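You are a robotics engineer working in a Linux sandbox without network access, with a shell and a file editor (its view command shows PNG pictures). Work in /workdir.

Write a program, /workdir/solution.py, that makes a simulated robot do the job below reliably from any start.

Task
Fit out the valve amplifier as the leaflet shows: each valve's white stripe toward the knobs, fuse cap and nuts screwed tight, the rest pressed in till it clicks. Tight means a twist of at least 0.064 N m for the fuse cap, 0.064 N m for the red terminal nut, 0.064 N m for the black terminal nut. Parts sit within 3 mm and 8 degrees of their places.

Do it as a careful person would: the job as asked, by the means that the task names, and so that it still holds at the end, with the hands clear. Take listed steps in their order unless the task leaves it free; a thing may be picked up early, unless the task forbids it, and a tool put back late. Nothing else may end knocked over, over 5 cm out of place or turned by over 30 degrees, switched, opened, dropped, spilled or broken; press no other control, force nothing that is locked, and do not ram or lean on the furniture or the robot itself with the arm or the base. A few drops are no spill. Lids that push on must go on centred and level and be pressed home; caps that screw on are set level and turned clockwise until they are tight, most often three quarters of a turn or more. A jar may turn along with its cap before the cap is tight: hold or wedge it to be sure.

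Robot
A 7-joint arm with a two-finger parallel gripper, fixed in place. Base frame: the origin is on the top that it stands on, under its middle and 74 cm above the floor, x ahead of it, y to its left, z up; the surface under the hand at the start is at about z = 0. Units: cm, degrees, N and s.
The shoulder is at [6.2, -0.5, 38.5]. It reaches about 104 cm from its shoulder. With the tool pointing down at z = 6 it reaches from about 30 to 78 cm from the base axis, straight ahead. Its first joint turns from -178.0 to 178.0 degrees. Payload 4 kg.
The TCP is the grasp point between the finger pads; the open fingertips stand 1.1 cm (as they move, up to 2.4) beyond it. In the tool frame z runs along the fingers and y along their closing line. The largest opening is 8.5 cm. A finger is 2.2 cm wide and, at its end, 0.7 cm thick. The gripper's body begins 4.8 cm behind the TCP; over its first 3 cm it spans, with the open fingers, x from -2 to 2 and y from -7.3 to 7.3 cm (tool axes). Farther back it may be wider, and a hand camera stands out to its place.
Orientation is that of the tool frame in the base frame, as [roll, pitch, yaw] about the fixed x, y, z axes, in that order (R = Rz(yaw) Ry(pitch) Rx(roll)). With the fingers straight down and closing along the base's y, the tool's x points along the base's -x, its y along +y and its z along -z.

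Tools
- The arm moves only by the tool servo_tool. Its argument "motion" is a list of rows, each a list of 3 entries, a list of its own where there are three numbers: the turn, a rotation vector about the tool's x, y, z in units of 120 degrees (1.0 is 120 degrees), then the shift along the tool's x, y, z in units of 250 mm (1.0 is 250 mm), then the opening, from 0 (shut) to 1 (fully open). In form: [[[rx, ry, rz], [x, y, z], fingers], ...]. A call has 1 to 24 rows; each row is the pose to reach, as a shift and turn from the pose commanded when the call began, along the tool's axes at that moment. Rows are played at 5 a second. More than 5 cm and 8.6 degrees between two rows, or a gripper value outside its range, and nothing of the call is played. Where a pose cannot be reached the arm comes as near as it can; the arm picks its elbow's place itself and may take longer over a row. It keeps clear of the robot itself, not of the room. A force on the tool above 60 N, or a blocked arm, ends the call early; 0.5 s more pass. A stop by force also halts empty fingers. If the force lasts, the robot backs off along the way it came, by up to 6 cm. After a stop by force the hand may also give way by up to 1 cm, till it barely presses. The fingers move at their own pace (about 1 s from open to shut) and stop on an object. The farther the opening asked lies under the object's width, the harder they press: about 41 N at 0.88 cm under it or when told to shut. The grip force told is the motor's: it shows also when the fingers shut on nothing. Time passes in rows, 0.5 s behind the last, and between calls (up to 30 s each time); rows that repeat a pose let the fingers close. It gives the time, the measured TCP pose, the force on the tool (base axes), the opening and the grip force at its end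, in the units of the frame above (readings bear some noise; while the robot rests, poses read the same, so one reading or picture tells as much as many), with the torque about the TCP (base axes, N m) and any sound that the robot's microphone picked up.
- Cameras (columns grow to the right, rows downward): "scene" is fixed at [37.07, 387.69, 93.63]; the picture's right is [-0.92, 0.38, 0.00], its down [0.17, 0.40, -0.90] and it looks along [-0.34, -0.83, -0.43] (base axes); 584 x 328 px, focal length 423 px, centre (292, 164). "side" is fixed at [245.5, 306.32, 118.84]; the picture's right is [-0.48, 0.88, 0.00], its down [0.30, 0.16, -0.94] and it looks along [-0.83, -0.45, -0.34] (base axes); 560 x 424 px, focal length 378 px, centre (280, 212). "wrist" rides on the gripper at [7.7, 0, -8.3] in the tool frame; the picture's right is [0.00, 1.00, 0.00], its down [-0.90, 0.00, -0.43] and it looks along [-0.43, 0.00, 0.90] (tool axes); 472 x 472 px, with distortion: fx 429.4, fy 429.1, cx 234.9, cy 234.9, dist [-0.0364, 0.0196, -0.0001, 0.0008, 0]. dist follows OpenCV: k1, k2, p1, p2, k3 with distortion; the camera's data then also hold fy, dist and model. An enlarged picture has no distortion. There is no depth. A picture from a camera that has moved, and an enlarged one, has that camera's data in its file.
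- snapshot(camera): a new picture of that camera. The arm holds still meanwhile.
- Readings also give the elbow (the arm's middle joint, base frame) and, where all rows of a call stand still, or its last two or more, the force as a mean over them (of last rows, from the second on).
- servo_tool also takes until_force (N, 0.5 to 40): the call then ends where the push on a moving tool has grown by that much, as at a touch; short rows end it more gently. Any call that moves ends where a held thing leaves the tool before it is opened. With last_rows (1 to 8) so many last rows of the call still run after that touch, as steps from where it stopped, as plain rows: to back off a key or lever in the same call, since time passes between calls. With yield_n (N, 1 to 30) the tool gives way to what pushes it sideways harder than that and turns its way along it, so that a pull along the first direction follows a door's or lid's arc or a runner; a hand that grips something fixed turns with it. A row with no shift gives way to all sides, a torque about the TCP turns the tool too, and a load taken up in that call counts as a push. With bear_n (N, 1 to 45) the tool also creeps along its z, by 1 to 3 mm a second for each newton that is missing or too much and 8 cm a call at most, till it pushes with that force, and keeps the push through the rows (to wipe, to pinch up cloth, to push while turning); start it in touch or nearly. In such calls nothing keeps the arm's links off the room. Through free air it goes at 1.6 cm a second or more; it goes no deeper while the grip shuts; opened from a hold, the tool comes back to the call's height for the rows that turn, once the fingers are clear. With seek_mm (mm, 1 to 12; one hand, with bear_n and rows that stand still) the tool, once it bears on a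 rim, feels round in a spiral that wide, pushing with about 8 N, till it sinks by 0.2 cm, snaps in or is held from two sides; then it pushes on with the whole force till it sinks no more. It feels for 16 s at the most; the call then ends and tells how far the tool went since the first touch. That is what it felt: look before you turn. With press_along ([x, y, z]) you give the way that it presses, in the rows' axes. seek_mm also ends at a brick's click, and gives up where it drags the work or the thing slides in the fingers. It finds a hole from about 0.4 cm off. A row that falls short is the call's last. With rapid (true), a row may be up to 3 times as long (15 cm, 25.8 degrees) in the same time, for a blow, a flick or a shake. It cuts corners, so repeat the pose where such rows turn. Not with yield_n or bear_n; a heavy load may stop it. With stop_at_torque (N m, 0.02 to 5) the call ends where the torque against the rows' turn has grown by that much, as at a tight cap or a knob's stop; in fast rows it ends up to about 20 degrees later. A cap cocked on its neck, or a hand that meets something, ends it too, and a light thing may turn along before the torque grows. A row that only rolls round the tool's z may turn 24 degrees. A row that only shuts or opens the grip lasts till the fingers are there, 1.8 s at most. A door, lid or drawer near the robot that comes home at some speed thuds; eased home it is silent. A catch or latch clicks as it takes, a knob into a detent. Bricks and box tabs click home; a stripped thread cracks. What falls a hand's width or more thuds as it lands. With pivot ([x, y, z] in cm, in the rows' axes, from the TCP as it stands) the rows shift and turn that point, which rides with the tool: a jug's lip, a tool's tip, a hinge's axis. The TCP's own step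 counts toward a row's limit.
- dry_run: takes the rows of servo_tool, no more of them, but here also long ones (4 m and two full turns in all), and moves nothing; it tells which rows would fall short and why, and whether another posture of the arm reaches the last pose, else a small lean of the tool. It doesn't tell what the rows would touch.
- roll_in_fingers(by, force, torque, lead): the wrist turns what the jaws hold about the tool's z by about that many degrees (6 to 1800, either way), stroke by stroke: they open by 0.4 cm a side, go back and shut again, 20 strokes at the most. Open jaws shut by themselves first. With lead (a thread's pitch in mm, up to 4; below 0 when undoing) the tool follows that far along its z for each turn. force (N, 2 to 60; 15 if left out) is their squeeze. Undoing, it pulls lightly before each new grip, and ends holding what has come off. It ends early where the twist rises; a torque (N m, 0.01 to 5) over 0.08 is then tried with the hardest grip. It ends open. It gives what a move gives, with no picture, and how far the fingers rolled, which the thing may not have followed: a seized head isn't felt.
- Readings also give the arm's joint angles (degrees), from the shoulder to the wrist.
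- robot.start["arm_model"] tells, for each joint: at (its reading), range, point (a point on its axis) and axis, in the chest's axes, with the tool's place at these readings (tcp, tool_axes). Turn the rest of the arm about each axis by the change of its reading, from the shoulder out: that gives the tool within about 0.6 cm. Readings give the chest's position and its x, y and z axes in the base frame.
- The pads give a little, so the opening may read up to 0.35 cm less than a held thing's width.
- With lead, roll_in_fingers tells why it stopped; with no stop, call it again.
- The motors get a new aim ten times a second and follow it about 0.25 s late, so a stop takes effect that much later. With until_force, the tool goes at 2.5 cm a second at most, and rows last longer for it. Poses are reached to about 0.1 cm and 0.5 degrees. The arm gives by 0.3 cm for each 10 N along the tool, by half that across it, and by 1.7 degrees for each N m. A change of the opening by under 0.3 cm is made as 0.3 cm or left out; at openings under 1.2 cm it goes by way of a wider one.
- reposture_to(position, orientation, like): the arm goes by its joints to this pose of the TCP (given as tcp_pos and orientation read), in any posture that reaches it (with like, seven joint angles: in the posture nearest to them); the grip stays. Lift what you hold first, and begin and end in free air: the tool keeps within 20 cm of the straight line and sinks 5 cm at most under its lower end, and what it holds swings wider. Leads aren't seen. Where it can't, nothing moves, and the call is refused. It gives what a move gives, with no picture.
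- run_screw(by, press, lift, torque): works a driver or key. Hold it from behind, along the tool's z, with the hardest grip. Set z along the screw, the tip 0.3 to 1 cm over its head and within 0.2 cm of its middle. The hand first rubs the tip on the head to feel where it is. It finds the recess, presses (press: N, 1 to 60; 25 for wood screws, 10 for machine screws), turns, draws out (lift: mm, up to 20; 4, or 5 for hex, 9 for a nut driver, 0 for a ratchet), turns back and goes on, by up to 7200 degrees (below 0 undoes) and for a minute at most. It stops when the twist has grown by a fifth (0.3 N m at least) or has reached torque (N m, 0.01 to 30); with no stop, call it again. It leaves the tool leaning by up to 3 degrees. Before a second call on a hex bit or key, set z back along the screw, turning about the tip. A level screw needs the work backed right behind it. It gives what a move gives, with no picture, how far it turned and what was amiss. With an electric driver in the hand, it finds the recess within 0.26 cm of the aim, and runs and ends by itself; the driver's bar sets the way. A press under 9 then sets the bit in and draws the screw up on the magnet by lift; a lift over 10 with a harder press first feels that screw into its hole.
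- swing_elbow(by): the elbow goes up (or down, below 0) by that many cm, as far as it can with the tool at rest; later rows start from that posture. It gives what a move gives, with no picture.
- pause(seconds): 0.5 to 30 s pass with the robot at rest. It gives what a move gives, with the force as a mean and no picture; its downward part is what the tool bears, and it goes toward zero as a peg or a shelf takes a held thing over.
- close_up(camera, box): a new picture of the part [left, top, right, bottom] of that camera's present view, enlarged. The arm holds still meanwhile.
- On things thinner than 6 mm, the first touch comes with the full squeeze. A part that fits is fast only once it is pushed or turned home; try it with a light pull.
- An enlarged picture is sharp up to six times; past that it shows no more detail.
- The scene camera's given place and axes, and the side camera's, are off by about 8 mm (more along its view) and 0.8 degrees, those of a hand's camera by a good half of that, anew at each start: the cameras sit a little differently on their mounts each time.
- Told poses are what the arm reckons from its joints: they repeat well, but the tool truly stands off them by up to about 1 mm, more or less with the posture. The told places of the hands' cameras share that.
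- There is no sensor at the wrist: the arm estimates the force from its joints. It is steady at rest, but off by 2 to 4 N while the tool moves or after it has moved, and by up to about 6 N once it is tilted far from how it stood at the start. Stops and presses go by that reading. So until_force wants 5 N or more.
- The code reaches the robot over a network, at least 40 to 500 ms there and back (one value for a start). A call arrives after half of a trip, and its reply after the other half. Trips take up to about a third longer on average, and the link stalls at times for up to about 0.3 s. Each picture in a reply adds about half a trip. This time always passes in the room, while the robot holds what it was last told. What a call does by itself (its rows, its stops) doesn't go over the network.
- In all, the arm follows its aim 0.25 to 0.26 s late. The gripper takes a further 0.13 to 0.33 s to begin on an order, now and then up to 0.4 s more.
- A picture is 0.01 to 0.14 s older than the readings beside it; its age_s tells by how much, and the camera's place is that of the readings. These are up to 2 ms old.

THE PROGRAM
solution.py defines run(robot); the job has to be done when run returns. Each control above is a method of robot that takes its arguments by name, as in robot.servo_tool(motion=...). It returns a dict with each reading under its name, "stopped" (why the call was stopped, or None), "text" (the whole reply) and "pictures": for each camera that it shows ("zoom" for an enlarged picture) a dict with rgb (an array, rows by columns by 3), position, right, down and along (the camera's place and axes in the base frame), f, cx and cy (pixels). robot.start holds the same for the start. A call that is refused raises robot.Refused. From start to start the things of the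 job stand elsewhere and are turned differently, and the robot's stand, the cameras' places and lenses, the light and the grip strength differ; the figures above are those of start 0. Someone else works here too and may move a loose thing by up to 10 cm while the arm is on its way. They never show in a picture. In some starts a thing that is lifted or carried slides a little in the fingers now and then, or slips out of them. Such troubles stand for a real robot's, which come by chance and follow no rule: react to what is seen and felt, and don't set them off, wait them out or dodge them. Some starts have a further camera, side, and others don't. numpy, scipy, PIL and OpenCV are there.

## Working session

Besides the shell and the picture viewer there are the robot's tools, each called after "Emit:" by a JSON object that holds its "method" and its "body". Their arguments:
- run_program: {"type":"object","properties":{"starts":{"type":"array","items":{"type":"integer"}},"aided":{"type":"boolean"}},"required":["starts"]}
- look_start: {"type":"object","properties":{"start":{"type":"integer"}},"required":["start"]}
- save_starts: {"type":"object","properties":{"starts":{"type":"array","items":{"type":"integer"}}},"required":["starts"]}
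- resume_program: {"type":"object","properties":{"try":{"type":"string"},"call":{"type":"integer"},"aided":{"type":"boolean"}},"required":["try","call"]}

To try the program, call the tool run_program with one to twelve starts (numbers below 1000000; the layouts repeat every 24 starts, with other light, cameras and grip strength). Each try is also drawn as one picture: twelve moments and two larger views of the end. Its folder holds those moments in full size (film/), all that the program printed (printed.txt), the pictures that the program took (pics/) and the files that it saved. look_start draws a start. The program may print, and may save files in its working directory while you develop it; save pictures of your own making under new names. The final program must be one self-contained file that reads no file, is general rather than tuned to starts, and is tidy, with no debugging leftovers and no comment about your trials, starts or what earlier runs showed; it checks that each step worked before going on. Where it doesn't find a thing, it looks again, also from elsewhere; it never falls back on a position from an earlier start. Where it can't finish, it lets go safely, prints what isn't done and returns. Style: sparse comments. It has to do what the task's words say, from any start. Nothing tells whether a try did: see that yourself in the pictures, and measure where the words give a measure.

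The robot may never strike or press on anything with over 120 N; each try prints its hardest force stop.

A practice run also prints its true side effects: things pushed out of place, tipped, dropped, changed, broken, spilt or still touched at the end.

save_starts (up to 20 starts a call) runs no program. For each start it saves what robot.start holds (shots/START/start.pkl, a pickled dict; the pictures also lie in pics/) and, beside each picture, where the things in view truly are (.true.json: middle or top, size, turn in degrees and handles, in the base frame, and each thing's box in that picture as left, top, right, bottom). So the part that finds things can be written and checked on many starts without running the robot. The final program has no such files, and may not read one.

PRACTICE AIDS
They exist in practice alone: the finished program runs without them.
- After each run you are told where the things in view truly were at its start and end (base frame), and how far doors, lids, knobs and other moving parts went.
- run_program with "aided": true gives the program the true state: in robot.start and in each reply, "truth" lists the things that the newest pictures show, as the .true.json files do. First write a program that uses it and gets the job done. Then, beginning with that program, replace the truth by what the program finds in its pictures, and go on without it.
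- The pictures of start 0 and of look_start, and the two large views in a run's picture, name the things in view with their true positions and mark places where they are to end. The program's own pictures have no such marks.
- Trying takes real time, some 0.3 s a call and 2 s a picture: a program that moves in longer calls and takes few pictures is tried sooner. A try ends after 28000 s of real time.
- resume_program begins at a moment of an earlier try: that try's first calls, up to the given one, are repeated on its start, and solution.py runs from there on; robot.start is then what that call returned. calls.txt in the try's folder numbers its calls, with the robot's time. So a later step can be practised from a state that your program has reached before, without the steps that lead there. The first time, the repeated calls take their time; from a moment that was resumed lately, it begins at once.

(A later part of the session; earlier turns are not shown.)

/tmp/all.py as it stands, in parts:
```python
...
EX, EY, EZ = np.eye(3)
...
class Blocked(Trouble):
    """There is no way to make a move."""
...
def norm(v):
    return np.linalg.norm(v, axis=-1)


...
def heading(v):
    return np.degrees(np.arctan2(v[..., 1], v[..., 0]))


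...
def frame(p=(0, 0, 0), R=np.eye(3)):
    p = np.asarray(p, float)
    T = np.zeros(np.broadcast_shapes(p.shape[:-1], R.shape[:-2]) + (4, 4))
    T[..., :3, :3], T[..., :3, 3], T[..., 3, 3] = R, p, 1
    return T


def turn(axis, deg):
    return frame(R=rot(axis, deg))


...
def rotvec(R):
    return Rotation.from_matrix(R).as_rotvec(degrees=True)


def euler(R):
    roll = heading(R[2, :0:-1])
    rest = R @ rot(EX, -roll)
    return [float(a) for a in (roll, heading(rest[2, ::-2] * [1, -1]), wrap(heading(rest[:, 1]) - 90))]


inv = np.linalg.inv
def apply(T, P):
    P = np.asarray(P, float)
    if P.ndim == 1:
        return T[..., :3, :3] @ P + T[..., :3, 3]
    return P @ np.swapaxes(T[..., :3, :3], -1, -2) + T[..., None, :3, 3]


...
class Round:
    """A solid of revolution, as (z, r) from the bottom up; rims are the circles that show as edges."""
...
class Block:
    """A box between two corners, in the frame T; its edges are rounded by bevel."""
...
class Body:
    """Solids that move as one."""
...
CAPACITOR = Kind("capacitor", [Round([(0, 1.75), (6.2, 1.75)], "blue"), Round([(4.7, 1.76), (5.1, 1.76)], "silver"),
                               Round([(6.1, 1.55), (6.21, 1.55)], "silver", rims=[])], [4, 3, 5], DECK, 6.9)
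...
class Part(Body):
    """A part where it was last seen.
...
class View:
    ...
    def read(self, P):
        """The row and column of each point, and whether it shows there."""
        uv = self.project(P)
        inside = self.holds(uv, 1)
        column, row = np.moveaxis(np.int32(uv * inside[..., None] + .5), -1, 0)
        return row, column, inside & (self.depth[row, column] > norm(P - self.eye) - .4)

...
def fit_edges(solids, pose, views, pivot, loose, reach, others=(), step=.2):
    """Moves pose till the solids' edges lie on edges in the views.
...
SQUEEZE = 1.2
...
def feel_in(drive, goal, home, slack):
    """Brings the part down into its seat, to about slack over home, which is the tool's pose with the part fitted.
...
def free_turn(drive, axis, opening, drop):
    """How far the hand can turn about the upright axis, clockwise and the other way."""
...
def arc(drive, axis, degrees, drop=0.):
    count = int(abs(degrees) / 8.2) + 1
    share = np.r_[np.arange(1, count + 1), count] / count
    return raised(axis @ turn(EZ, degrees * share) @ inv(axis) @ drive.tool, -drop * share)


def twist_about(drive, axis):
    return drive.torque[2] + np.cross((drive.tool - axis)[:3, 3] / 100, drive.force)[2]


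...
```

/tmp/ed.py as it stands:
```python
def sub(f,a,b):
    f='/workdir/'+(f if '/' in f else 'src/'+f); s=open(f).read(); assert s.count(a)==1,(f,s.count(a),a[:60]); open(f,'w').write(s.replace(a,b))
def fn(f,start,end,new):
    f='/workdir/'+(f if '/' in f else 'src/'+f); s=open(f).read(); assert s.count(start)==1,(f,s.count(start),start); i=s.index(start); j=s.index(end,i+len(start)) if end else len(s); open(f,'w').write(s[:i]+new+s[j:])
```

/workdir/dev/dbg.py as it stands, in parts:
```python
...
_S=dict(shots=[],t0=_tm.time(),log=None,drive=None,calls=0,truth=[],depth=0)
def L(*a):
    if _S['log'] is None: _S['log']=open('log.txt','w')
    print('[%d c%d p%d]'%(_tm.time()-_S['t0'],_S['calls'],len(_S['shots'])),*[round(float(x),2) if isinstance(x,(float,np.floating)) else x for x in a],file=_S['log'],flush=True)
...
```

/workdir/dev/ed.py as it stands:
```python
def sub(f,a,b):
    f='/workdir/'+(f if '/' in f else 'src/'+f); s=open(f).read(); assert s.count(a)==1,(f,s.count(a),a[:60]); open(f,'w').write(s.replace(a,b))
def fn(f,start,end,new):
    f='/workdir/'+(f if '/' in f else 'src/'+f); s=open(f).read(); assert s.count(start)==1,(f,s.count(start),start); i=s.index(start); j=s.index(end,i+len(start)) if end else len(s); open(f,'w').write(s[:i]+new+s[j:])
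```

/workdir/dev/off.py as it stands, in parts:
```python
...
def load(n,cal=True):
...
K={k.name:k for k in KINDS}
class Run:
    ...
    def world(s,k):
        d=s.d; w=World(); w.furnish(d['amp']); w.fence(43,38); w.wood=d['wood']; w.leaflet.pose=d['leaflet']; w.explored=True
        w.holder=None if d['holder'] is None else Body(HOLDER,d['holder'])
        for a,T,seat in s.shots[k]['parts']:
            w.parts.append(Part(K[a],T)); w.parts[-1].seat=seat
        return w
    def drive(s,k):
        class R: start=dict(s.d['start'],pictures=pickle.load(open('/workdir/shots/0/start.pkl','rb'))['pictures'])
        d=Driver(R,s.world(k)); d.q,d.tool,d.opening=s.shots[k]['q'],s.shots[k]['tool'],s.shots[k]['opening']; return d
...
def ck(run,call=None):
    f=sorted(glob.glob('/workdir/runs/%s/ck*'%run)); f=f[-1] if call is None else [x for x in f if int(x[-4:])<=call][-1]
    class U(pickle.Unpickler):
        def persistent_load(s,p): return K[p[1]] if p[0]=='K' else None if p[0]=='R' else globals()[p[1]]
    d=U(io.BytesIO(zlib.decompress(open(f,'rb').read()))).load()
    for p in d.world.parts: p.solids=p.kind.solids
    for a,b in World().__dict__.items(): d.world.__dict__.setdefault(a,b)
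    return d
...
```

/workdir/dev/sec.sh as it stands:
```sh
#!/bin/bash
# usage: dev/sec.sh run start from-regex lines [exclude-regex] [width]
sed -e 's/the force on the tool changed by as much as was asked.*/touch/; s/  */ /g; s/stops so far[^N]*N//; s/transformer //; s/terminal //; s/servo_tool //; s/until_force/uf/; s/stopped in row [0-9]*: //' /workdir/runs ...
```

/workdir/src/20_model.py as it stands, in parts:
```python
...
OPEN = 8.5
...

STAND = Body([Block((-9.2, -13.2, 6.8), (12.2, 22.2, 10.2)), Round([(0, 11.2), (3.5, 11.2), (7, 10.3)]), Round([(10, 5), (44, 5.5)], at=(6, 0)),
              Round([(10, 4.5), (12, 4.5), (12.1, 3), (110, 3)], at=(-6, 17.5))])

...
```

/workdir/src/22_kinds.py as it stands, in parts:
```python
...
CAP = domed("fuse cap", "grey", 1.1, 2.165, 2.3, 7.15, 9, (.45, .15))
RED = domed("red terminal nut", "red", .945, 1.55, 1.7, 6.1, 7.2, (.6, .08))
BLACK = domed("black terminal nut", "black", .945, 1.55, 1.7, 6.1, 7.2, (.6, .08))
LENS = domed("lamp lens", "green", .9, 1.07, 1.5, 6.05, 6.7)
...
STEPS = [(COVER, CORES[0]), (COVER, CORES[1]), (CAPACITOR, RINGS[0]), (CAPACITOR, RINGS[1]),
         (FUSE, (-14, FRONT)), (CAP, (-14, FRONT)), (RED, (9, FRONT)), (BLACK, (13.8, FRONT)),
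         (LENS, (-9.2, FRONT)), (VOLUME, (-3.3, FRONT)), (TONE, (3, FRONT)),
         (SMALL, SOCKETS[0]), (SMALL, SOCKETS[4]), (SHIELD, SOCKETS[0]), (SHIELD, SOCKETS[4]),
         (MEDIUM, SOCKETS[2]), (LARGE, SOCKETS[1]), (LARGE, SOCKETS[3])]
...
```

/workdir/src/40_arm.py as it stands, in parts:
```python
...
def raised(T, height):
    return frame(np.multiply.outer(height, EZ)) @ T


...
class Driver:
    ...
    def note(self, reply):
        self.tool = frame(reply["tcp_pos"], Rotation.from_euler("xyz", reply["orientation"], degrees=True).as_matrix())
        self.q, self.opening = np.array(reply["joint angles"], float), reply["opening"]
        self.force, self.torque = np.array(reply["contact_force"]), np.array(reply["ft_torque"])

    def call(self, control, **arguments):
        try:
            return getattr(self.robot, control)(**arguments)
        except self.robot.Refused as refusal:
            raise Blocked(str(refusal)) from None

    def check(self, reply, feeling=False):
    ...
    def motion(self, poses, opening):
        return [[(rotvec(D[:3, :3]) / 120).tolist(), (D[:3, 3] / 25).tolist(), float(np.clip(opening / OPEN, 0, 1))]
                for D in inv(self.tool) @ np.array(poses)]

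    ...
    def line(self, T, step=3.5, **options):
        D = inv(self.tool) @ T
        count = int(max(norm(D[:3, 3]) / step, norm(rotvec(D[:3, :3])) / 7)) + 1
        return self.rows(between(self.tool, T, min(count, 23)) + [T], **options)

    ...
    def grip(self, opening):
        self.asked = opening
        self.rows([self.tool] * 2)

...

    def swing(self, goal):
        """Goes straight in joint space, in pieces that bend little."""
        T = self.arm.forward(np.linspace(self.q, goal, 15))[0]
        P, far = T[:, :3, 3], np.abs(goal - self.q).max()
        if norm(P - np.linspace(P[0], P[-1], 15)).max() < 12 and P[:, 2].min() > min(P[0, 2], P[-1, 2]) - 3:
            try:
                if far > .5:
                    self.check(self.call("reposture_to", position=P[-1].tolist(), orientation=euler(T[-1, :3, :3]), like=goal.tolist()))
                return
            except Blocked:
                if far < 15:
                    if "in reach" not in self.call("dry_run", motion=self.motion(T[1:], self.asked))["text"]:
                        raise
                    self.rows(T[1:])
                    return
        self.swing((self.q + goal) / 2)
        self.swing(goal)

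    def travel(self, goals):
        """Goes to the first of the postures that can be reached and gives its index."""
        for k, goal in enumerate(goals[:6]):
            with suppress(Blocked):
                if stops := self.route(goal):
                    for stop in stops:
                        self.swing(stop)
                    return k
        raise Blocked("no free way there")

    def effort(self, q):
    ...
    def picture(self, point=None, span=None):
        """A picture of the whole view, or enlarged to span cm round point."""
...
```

```bash
cd /workdir
python3 - <<'E'
exec(open('dev/ed.py').read())
sub('20_model.py','''STAND = Body([Block((-9.2, -13.2, 6.8), (12.2, 22.2, 10.2)), Round([(0, 11.2), (3.5, 11.2), (7, 10.3)]), Round([(10, 5), (44, 5.5)], at=(6, 0)),
              Round([(10, 4.5), (12, 4.5), (12.1, 3), (110, 3)], at=(-6, 17.5))])''','''# The robot's plate, foot and column, and the mast with its head.
STAND = Body([Block((-9.2, -13.2, 6.8), (12.2, 22.2, 10.2)), Round([(0, 11.2), (3.5, 11.2), (7, 10.3)]),
              Round([(10, 5), (44, 5.5)], at=(6, 0)), Round([(10, 4.5), (12, 4.5), (12.1, 3), (90, 3)], at=(-6, 17.5)),
              Block((-8, 12, 82), (2, 23, 90))])''')
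fn('40_arm.py','    def swing(self, goal):','    def travel(','''    def swing(self, goal):
        """Goes straight in joint space, in pieces that bend little. A short piece that is refused is played as rows."""
        stops, refusals = [goal], 0
        for _ in range(80):
            T = self.arm.forward(np.linspace(self.q, stops[-1], 15))[0]
            P, far = T[:, :3, 3], np.abs(stops[-1] - self.q).max()
            even = norm(P - np.linspace(P[0], P[-1], 15)).max() < 12 and P[:, 2].min() > min(P[0, 2], P[-1, 2]) - 3
            if far < .5 or even and self.reposture(T[-1], stops[-1]):
                stops.pop()
            elif far > 15:
                stops.append((self.q + stops[-1]) / 2)
            elif (refusals := refusals + 1) < 5 and "in reach" in self.call("dry_run", motion=self.motion(T[1:], OPEN))["text"]:
                self.rows(T[1:])
                stops.pop()
            else:
                break
            if not stops:
                return
        raise Blocked("the robot is in its own way")

    def reposture(self, T, q):
        try:
            reply = self.call("reposture_to", position=T[:3, 3].tolist(), orientation=euler(T[:3, :3]), like=q.tolist())
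        except Blocked:
            return False
        return not self.check(reply)

''')
sub('40_arm.py','self.motion(T[1:], OPEN))["text"]','self.motion(T[1:], self.asked))["text"]')
sub('22_kinds.py','"red", .945, 1.55, 1.7, 6.1, 7.2, (.6, .08))','"red", .945, 1.55, 1.7, 5.97, 7.2, (.73, .08))')
sub('22_kinds.py','"black", .945, 1.55, 1.7, 6.1, 7.2, (.6, .08))','"black", .945, 1.55, 1.7, 5.97, 7.2, (.73, .08))')
E
cat > /tmp/x.py <<'E'
STEPS[:]=[STEPS[5],STEPS[6],STEPS[7]]
def screw_on(drive, goal, home):
    part, (length, pitch) = drive.held, goal.kind.thread
    axis = frame((home @ part.grasp)[:3, 3])
    forward, back = free_turn(drive, axis, part.width + .7, drive.tool[2, 3] - home[2, 3])
    stroke = forward + back
    drive.rows(arc(drive, axis, back))
    start = axis @ turn(EZ, back) @ inv(axis) @ home
    start = feel_in(drive, goal, start, length + .12)
    height, posture = drive.tool[2, 3] - start[2, 3], drive.q
    pose=drive.tool@part.grasp; loose=[.1,.1,.1,.01,.01,.01]
    for n in range(int(length/pitch*360+1200)//stroke):
        drop = np.clip(height, 0, pitch * stroke / 360)
        drive.grip(part.width - SQUEEZE)
        rows=arc(drive, axis, -stroke, drop + .1); T0=drive.tool; t0=twist_about(drive,axis)
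        r=drive.call('servo_tool',motion=drive.motion(rows,drive.asked),stop_at_torque=.15); drive.note(r); t1=twist_about(drive,axis)
        done=-rotvec(drive.tool[:3,:3]@T0[:3,:3].T)[2]
        if r['stopped'] and stroke-done>5: drive.rows(arc(drive,axis,-(stroke-done),.05))
        loaded, height = twist_about(drive, axis), height - drop
        drive.grip(part.width + .7); diff=loaded-twist_about(drive,axis)
        drive.rows(arc(drive, axis, stroke))
        drive.line(raised(start, height))
        v=drive.picture(apply(pose,EZ),6)
        pose,share=fit_edges(part.solids,pose,[v],frame(pose[:3,3]),loose,.15,[drive.world.amp],.1); loose=[.001,.001,.2,.01,.01,.01]
        T=[t for t in _S['truth'] if t['name']==part.kind.name]
        L('SCREW',part.kind.name[:3],(n+1)*stroke,'stop',round(done) if r['stopped'] else 0,t1-t0,diff,'z',round(float(pose[2,3]),3),share,T and T[0]['centre'][2],T and T[0]['yaw'])
        if n==0: L(T)
        if np.abs(drive.q - posture).max() > 35: break
    drive.rows(arc(drive, axis, -back))
    return True
E
dev/build.sh dev/dbg.py /tmp/x.py
```

```text
(no output)
```

Emit:
{"method": "run_program", "body": {"starts": [41,42,34], "aided": true}}

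```text
start 41: the program ran to its end; ended at 1409 s after 680 calls; force stops 0; side effects: none; picture: runs/036_start41/film.png
truly, at the start (base frame, cm): fuse middle [47.8, 4.1, 1.6], turned -137.0 degrees; lamp lens middle [42.1, 7.1, 0.8], turned -150.0 degrees; small valve middle [46.5, 16.8, 1.4], turned -12.0 degrees; valve shield middle [45.6, 32.8, 2.1], turned 108.0 degrees; valve shield middle [22.5, 5.8, 2.1], turned 75.0 degrees; medium valve middle [40.5, 24.2, 1.8], turned -60.0 degrees; large valve middle [65.1, -4.7, 2.0], turned 162.0 degrees; large valve middle [41.2, -22.3, 2.0], turned -64.0 degrees; valve holder middle [55.2, 6.1, 0.8], turned -137.0 degrees; amplifier chassis middle [31.8, -12.0, 5.3], turned -135.0 degrees; leaflet middle [51.2, -31.4, 13.3], turned -135.0 degrees; switch tip middle [63.2, 19.4, 0.9], turned -135.0 degrees; thumb wheel middle [68.2, 14.5, 0.4], turned -135.0 degrees; thumb wheel middle [72.5, 10.2, 0.4], turned -135.0 degrees; orange knob middle [59.0, 23.6, 0.8], turned -135.0 degrees; tailpiece middle [74.4, 16.4, 0.6], turned -135.0 degrees
truly, at the end (base frame, cm): transformer cover middle [20.5, -37.8, 2.9], turned 156.0 degrees; capacitor middle [5.0, -26.4, 1.8], turned -175.0 degrees; red terminal nut middle [20.6, -13.6, 7.1], turned 168.0 degrees; black terminal nut middle [17.3, -17.0, 7.1], turned 8.0 degrees; small knob middle [7.7, -15.0, 0.9], turned -84.0 degrees; valve shield middle [45.6, 32.8, 2.1], turned 108.0 degrees; valve shield middle [22.5, 5.8, 2.1], turned 75.0 degrees; medium valve middle [40.5, 24.2, 1.8], turned -60.0 degrees; large valve middle [65.1, -4.7, 2.0], turned 162.0 degrees; large valve middle [41.2, -22.3, 2.0], turned -64.0 degrees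; amplifier chassis middle [31.8, -12.0, 5.3], turned -135.0 degrees; leaflet middle [51.2, -31.5, 13.3], turned -135.0 degrees

start 42: the program ran to its end; ended at 1544 s after 730 calls; force stops 0; side effects: none; picture: runs/036_start42/film.png
truly, at the start (base frame, cm): transformer cover middle [36.6, -9.7, 2.9], turned -103.0 degrees; transformer cover middle [40.6, -23.6, 2.9], turned 40.0 degrees; small knob middle [45.9, -12.8, 0.9], turned -128.0 degrees; valve shield middle [14.7, 56.0, 2.1], turned -82.0 degrees; valve shield middle [10.2, 25.7, 2.1], turned 42.0 degrees; medium valve middle [24.7, 44.1, 1.8], turned -1.0 degrees; large valve middle [48.6, 53.7, 2.0], turned -3.0 degrees; large valve middle [52.1, 43.5, 2.0], turned -49.0 degrees; leaflet middle [58.4, 14.0, 13.3], turned -90.0 degrees; amplifier chassis middle [31.0, 14.0, 5.3], turned -90.0 degrees
truly, at the end (base frame, cm): transformer cover middle [36.6, -9.7, 2.9], turned -103.0 degrees; transformer cover middle [40.6, -23.6, 2.9], turned 40.0 degrees; capacitor middle [32.3, -21.2, 3.1], turned -77.0 degrees; red terminal nut middle [24.2, 5.0, 7.1], turned 43.0 degrees; black terminal nut middle [24.2, 0.2, 7.1], turned -135.0 degrees; large knob middle [18.2, -19.2, 0.9], turned -18.0 degrees; valve shield middle [14.7, 56.0, 2.1], turned -82.0 degrees; valve shield middle [10.2, 25.7, 2.1], turned 42.0 degrees; medium valve middle [24.7, 44.1, 1.8], turned -1.0 degrees; large valve middle [48.6, 53.7, 2.0], turned -3.0 degrees; large valve middle [52.1, 43.5, 2.0], turned -49.0 degrees; amplifier chassis middle [31.0, 14.0, 5.3], turned -90.0 degrees; leaflet middle [58.9, 13.7, 13.3], turned -89.0 degrees

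start 34: the program ran to its end; ended at 1458 s after 734 calls; force stops 0; side effects: none; picture: runs/036_start34/film.png
truly, at the start (base frame, cm): fuse middle [29.4, 42.2, 1.6], turned -90.0 degrees; transformer cover middle [38.3, -3.1, 2.9], turned 12.0 degrees; capacitor middle [27.9, -5.1, 1.8], turned 150.0 degrees; lamp lens middle [22.8, 52.5, 0.8], turned -178.0 degrees; large knob middle [14.9, -12.8, 0.9], turned -65.0 degrees; small valve middle [23.0, 41.9, 1.4], turned -29.0 degrees; small valve middle [4.8, 30.5, 1.4], turned -44.0 degrees; valve shield middle [13.2, 44.0, 2.1], turned -115.0 degrees; valve shield middle [47.5, 49.9, 2.1], turned 40.0 degrees; medium valve middle [49.6, 60.3, 1.8], turned 79.0 degrees; large valve middle [6.3, 61.3, 2.0], turned 144.0 degrees; large valve middle [39.7, 33.6, 2.0], turned -3.0 degrees; amplifier chassis middle [26.0, 19.0, 5.3], turned -90.0 degrees; valve holder middle [33.0, 49.0, 0.8], turned -90.0 degrees; leaflet middle [53.4, 19.0, 13.3], turned -90.0 degrees; orange knob middle [20.0, 63.4, 0.8], turned -90.0 degrees
truly, at the end (base frame, cm): transformer cover middle [38.3, -3.1, 2.9], turned 12.0 degrees; capacitor middle [27.9, -5.1, 1.8], turned 150.0 degrees; capacitor middle [36.6, -11.8, 1.8], turned -149.0 degrees; red terminal nut middle [19.1, 10.1, 7.1], turned -6.0 degrees; black terminal nut middle [19.1, 5.3, 7.1], turned -143.0 degrees; large knob middle [14.9, -12.8, 0.9], turned -65.0 degrees; small knob middle [17.5, -5.5, 0.9], turned 130.0 degrees; small valve middle [23.0, 41.9, 1.4], turned -29.0 degrees; small valve middle [4.8, 30.5, 1.4], turned -44.0 degrees; valve shield middle [13.2, 44.0, 2.1], turned -115.0 degrees; valve shield middle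 [47.5, 49.9, 2.1], turned 40.0 degrees; medium valve middle [49.6, 60.3, 1.8], turned 79.0 degrees; large valve middle [6.3, 61.3, 2.0], turned 144.0 degrees; large valve middle [39.7, 33.6, 2.0], turned -3.0 degrees; amplifier chassis middle [25.9, 19.0, 5.3], turned -90.0 degrees; leaflet middle [53.6, 19.0, 13.3], turned -89.0 degrees
```

```bash
cd /workdir; for s in 41 42 34; do for k in fus red bla; do echo "$s $k: $(grep "SCREW $k" runs/036_start$s/log.txt | awk '{printf "%s/%s/%s ", $8,substr($12,1,5),$15}' | cut -c1-620)"; done; done; grep -m1 "'name'" runs/036_start41/log.txt | cut -c1-400
```

```text
41 fus: 15/7.52/-59.0 0/7.56/-58.0 23/7.46/-178.0 82/7.4/28.0 15/7.38/-89.0 32/7.32/149.0 14/7.3/28.0 8/7.2/-91.0 0/7.21/-120.0 17/7.1/63.0 4/7.17/62.0 1/7.14/62.0 
41 red: 39/6.68/35.0 0/6.52/-96.0 41/6.5/132.0 0/6.5/-1.0 0/6.53/-133.0 0/6.44/94.0 0/6.43/-37.0 0/6.4/-169.0 0/6.34/58.0 0/6.37/-74.0 0/6.31/152.0 0/6.29/22.0 31/6.33/-110.0 0/6.18/117.0 12/6.25/-14.0 0/6.25/-146.0 51/6.13/168.0 1/6.18/168.0 1/6.13/168.0 0/6.2/168.0 0/6.13/168.0 1/6.13/168.0 1/6.11/168.0 0/6.19/168.0 1/6.19/168.0 1/6.18/168.0 2/6.17/168.0 1/6.11/168.0 1/6.23/168.0 1/6.19/168.0 1/6.23/168.0 1/6.18/168.0 0/6.18/168.0 
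41 bla: 0/6.67/-125.0 44/6.56/102.0 28/6.54/-30.0 0/6.61/-164.0 104/6.57/67.0 132/6.58/-65.0 5/6.49/162.0 0/6.51/32.0 39/6.37/-100.0 13/6.38/129.0 20/6.32/-2.0 12/6.32/-136.0 67/6.31/93.0 6/6.31/-39.0 0/6.28/-169.0 0/6.14/60.0 57/6.23/8.0 0/6.27/8.0 1/6.17/8.0 2/6.24/8.0 1/6.17/8.0 2/6.19/8.0 2/6.21/8.0 1/6.2/8.0 1/6.17/8.0 1/6.18/8.0 0/6.22/8.0 2/6.2/8.0 1/6.27/8.0 1/6.2/8.0 1/6.17/8.0 1/6.17/8.0 2/6.16/8.0 
42 fus: 124/7.52/-36.0 0/7.47/-158.0 0/7.39/82.0 0/7.37/-41.0 53/7.25/-164.0 0/7.22/72.0 0/7.16/-52.0 0/7.11/-176.0 78/7.12/88.0 2/7.08/88.0 2/7.11/88.0 1/7.1/88.0 1/7.12/88.0 1/7.09/88.0 2/7.11/88.0 1/7.07/88.0 2/7.06/88.0 1/7.11/88.0 
42 red: 0/6.77/-78.0 0/6.73/162.0 0/6.72/41.0 0/6.66/-81.0 0/6.64/158.0 0/6.62/36.0 0/6.57/-86.0 0/6.57/152.0 0/6.56/32.0 0/6.5/-89.0 0/6.48/151.0 0/6.48/30.0 0/6.42/-90.0 0/6.39/150.0 0/6.36/30.0 112/6.35/-90.0 0/6.36/150.0 110/6.3/43.0 1/6.31/43.0 0/6.29/43.0 0/6.28/43.0 1/6.34/43.0 1/6.31/43.0 1/6.31/43.0 1/6.3/43.0 1/6.31/43.0 2/6.3/43.0 1/6.27/43.0 0/6.3/43.0 1/6.29/43.0 1/6.33/43.0 1/6.32/43.0 1/6.31/43.0 1/6.33/43.0 0/6.3/43.0 1/6.31/43.0 1/6.3/43.0 
42 bla: 0/6.7/92.0 0/6.64/-45.0 0/6.57/180.0 0/6.67/42.0 0/6.61/-94.0 0/6.51/128.0 0/6.44/-8.0 0/6.53/-144.0 0/6.36/80.0 0/6.47/-55.0 0/6.32/169.0 0/6.36/34.0 0/6.35/-102.0 0/6.21/124.0 0/6.2/-12.0 131/6.25/-135.0 6/6.24/-135.0 6/6.2/-135.0 4/6.2/-135.0 11/6.19/-135.0 9/6.27/-135.0 6/6.16/-135.0 6/6.22/-135.0 6/6.14/-135.0 6/6.24/-135.0 7/6.23/-135.0 9/6.18/-135.0 5/6.24/-135.0 2/6.24/-135.0 5/6.26/-135.0 5/6.19/-135.0 6/6.25/-135.0 
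34 fus: 0/7.49/-147.0 0/7.41/36.0 0/7.37/-142.0 0/7.25/41.0 0/7.18/-135.0 0/7.12/49.0 8/7.08/30.0 1/7.1/30.0 1/7.12/30.0 1/7.11/30.0 1/7.11/30.0 1/7.11/30.0 
34 red: 0/6.67/-94.0 0/6.68/179.0 0/6.66/91.0 0/6.62/5.0 41/6.63/-83.0 0/6.62/-171.0 68/6.56/101.0 0/6.55/11.0 0/6.53/-78.0 0/6.49/-168.0 0/6.49/102.0 74/6.49/12.0 52/6.47/-77.0 59/6.43/-167.0 22/6.41/103.0 28/6.4/13.0 0/6.38/-77.0 0/6.34/-168.0 0/6.34/102.0 88/6.32/12.0 82/6.29/-78.0 0/6.28/-168.0 0/6.23/102.0 88/6.21/12.0 23/6.24/-6.0 3/6.24/-6.0 1/6.21/-6.0 2/6.23/-6.0 1/6.22/-6.0 1/6.23/-6.0 2/6.22/-6.0 
34 bla: 0/6.59/146.0 0/6.53/59.0 50/6.67/-42.0 88/6.51/-141.0 100/6.53/119.0 47/6.53/18.0 56/6.55/-81.0 0/6.43/179.0 0/6.46/79.0 0/6.41/-20.0 25/6.49/-120.0 48/6.37/139.0 0/6.29/43.0 0/6.34/-54.0 0/6.32/-155.0 96/6.27/110.0 0/6.23/14.0 0/6.16/-86.0 56/6.14/173.0 100/6.18/75.0 0/6.12/-18.0 0/6.05/-118.0 23/6.07/-143.0 0/6.03/-143.0 1/6.11/-143.0 1/6.06/-143.0 1/6.07/-143.0 0/6.15/-143.0 0/6.09/-143.0 0/6.11/-143.0 1/6.11/-143.0 1/6.08/-143.0 2/6.04/-143.0 1/6.09/-143.0 1/6.14/-143.0 1/6.12/-143.0 1/6.14/-143.0 2/6.1/-143.0 0/6.12/-143.0 1/6.08/-143.0 0/6.06/-143.0 1/6.04/-143.0 0/6.05/-143.0 1/6.08/-143.0 
[219 c92 p34] [{'name': 'fuse cap', 'centre': [36.9, 2.7, 8.7], 'size': [2.2, 2.2, 2.3], 'yaw': -59.0, 'tilt': 0, 'foot_top_z': [7.5, 9.8]}]
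```

```bash
cd /workdir
grep -m1 "torque" runs/036_start42/log.txt | cut -c1-260; dev/sec.sh 032 43 "c110[0-9] " 30 "press |turned |stripe|amp shift|refit" 170
```

```text
[222 c88 p32]      servo_tool {} [24.1, 28.41, 10.62] F [3.1, -0.9, 0.4] w 2.12 stopped in row 17: the torque grew by the amount asked; the commanded pose is now the measured one
[c1105 p143] mouth valve shield [0.23 0. ] 1
[c1105 p143] EXAMINE valve shield [55.51 17.01 2.05] score 1.0 err [ 0.01 0.04 -0.05] tilt 90.0 90 yaw -51.0 39.0 False
[c1105 p143] plan 6.6 goal [44.41 1.11 5.62] 0 hold [-0.95 0. 8.15] lean 45/44 open 2.2 2.2
[c1112 p144] TROUBLE the valve shield has moved
[c1113 p144] STEP valve shield (-13.2, -0.4)
[c1118 p146] EXAMINE valve shield [55.61 17.14 2.05] NONE
[c1124 p149] mouth valve shield [1.62 0. ] 1
[c1124 p149] EXAMINE valve shield [51.25 21.96 2.05] score 0.99 err [ 0.05 -0.07 -0.07] tilt 90.0 90 yaw -158.0 22.0 False
[c1124 p149] plan 5.4 goal [44.41 1.11 5.62] 0 hold [-0.37 0. 7.84] lean 60/29 open 2.2 2.2
[c1138 p151] took w 4.03 4.1
[c1143 p152] inhand [-0.04 0.52 0.06] 0.51 0.51 343 err [-0. 0.05 -0.01] tilt 0.3 0 yaw 89.9 21.0
[c1148 p153] {'uf': 7} [44.41, 0.81, 13.51] F [-1.1, 0.3, 2.0] w 4.03 touch
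[c1148 p153] felt in [0.06 0.02 0.07] F [-1.1 0.3 2. ] 
[c1166 p153] {'uf': 6} [44.36, 1.12, 17.93] F [-0.4, -0.5, 1.0] w 2.59 touch
[c1174 p153] {} [44.39, 1.17, 17.79] F [-9.2, 0.5, 34.9] w 2.52 heard: snap
[c1175 p153] {} [44.43, 1.18, 17.8] F [-0.8, -0.5, 0.8] w 2.72 the held thing left the tool; the commanded pose is now the measured one
[c1175 p153] TROUBLE the held thing left the tool; the commanded pose is now the measured one
[c1176 p153] STEP valve shield (-13.2, -0.4)
[c1176 p153] plan 1.0 goal [44.41 1.11 5.62] 0 hold [-0. 0. 8.54] lean 0/0 open 2.2 2.2
[c1186 p154] took w 4.09 4.1
[c1186 p154] (no in-grip press)
[c1207 p154] {} [44.41, 1.12, 22.98] F [0.1, 1.3, 0.8] w 2.59 the held thing left the tool; the commanded pose is now the measured one
[c1207 p154] TROUBLE the held thing left the tool; the commanded pose is now the measured one
[c1207 p154] STEP valve shield (-13.2, -0.4)
[c1207 p154] plan 0.4 goal [44.41 1.11 5.62] 0 hold [-0. 0. 7.94] lean 0/0 open 2.2 2.2
[c1219 p155] took w 4.09 4.1
[c1219 p155] (no in-grip press)
[c1241 p155] {} [44.33, 1.13, 23.67] F [0.9, 2.0, 0.0] w 2.59 the held thing left the tool; the commanded pose is now the measured one
[c1241 p155] TROUBLE the held thing left the tool; the commanded pose is now the measured one
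[c1241 p155] STEP valve shield (-13.2, -0.4)
```

```bash
cd /workdir; grep -m1 KNOWN runs/032_start39/log.txt | grep -o "('capacitor[^)]*)" ; grep -E "EXAMINE capacitor|plan|FITTED" runs/032_start39/log.txt | sed 's/  */ /g' | cut -c1-140 | sed -n 5,12p; OMP_NUM_THREADS=1 python3 - <<'E'
exec(open('dev/off.py').read())
TP=pickle.load(open('dev/truepose.pkl','rb'))
d=ck('032_start39',300); w=d.world
print([s.T[:3,3]-s.half for s in w.walls.solids[:2]])
for a,T in TP[15]:
    if a=='capacitor': p=Part(K[a],T); print(p.middle,apply(inv(w.amp.pose),p.middle),heading(w.amp.pose[:3,:3].T@T[:3,2]))
for p in w.parts:
    if p.kind is CAPACITOR: print(apply(inv(w.amp.pose),p.middle),heading(w.amp.pose[:3,:3].T@p.pose[:3,2]),p.tilt)
E
```

```text
('capacitor', [24.0, -47.0, 2.0], 90, 0.87)
[304 c138 p42] EXAMINE capacitor [ 23.83 -47.22 1.76] score 0.8 err [ 0.09 0.09 -0.42] tilt 88.2 90 yaw -173.2 -4.0 False
[306 c138 p42] plan 10.7 goal [37.64 30.43 0. ] 0 hold [1.76 0. 4.64] lean 23/70 open 2.2 2.2
[358 c172 p47] EXAMINE capacitor [37.69 30.47 3.21] score 0.88 err [-0.34 0.25 0.01] tilt 0.0 0 yaw 119.9 -85.0 False
[358 c172 p47] plan 0.7 goal [ 38.98 -13.56 5.6 ] 0 hold [-0. 0. 4.82] lean 0/0 open 2.2 2.2
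[395 c201 p52] FITTED capacitor True dz 0.0 err [-0.02 0.04 0.01] tilt 0.0 0 yaw -135.3 -161.0
[406 c208 p54] EXAMINE capacitor [ 15.57 -52.94 1.76] score 0.82 err [-0.05 0.14 -0.39] tilt 89.4 90 yaw -73.8 -69.0 False
[415 c213 p56] EXAMINE capacitor [ 15.35 -53.16 1.41] score 1.01 err [ 0.05 0.09 -0.43] tilt 89.9 90 yaw -110.6 -69.0 False
[444 c222 p60] EXAMINE capacitor [ 15.45 -53.21 1.37] score 0.99 err [ 0.06 0.16 -0.36] tilt 89.7 90 yaw -78.8 -69.0 False
[array([  42.5, -150. ,    0. ]), array([-150. ,   37.5,    0. ])]
[ 23.7 -47.1   1.8] [30.45 19.29  1.8 ] 41.290001958206055
[ 15.4 -53.3   1.8] [40.71 17.85  1.8 ] 156.29000195599872
[-4.   6.2  8.7] -30.20357867607493 0.000755316612972978
[40.58 17.75  1.43] 65.383436813863 91.78337959535786
```

```bash
cd /workdir && wc src/*.py dev/*.py && cat dev/build.sh
```

```text
    29     97    753 src/00_head.py
   233   1187   9202 src/10_geom.py
    72    563   3639 src/20_model.py
   141   1060   7908 src/22_kinds.py
   174   1051   8503 src/30_view.py
   287   1797  14830 src/40_arm.py
   187   1185   9226 src/50_world.py
   174   1156   8957 src/60_find.py
   172   1247   9292 src/62_look.py
    59    400   3172 src/64_grip.py
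   154   1273   8898 src/65_plan.py
   272   1362  11321 src/70_handle.py
   163    660   5952 src/80_job.py
    21     69   1032 dev/base0.py
    22     51   1217 dev/collect.py
    97    386   6742 dev/dbg.py
    19     66   1182 dev/drop.py
     4     32    405 dev/ed.py
    50    206   3531 dev/ex.py
    53    119   3074 dev/kin0.py
    53    174   3715 dev/meas.py
     9     35    592 dev/mont.py
    53    198   3371 dev/off.py
    30     73   1615 dev/ortho.py
    22     85   1773 dev/shade.py
    92    235   5178 dev/survey0.py
    15     77   1020 dev/tdet.py
    14     48    843 dev/timp.py
    25    121   1562 dev/tplan.py
     7     19    441 dev/wmap.py
  2703  15032 138946 total
#!/bin/bash
# usage: dev/build.sh [extra files]
cd /workdir; cat src/*.py "$@" > /tmp/all.py
python3 - "$@" <<'P'
import glob,sys
parts=[open(f).read().strip('\n') for f in sorted(glob.glob('/workdir/src/*.py'))+sys.argv[1:]]
open('/workdir/solution.py','w').write('\n\n\n'.join(parts)+'\n')
P
python3 -m py_compile solution.py; rm -rf __pycache__
```

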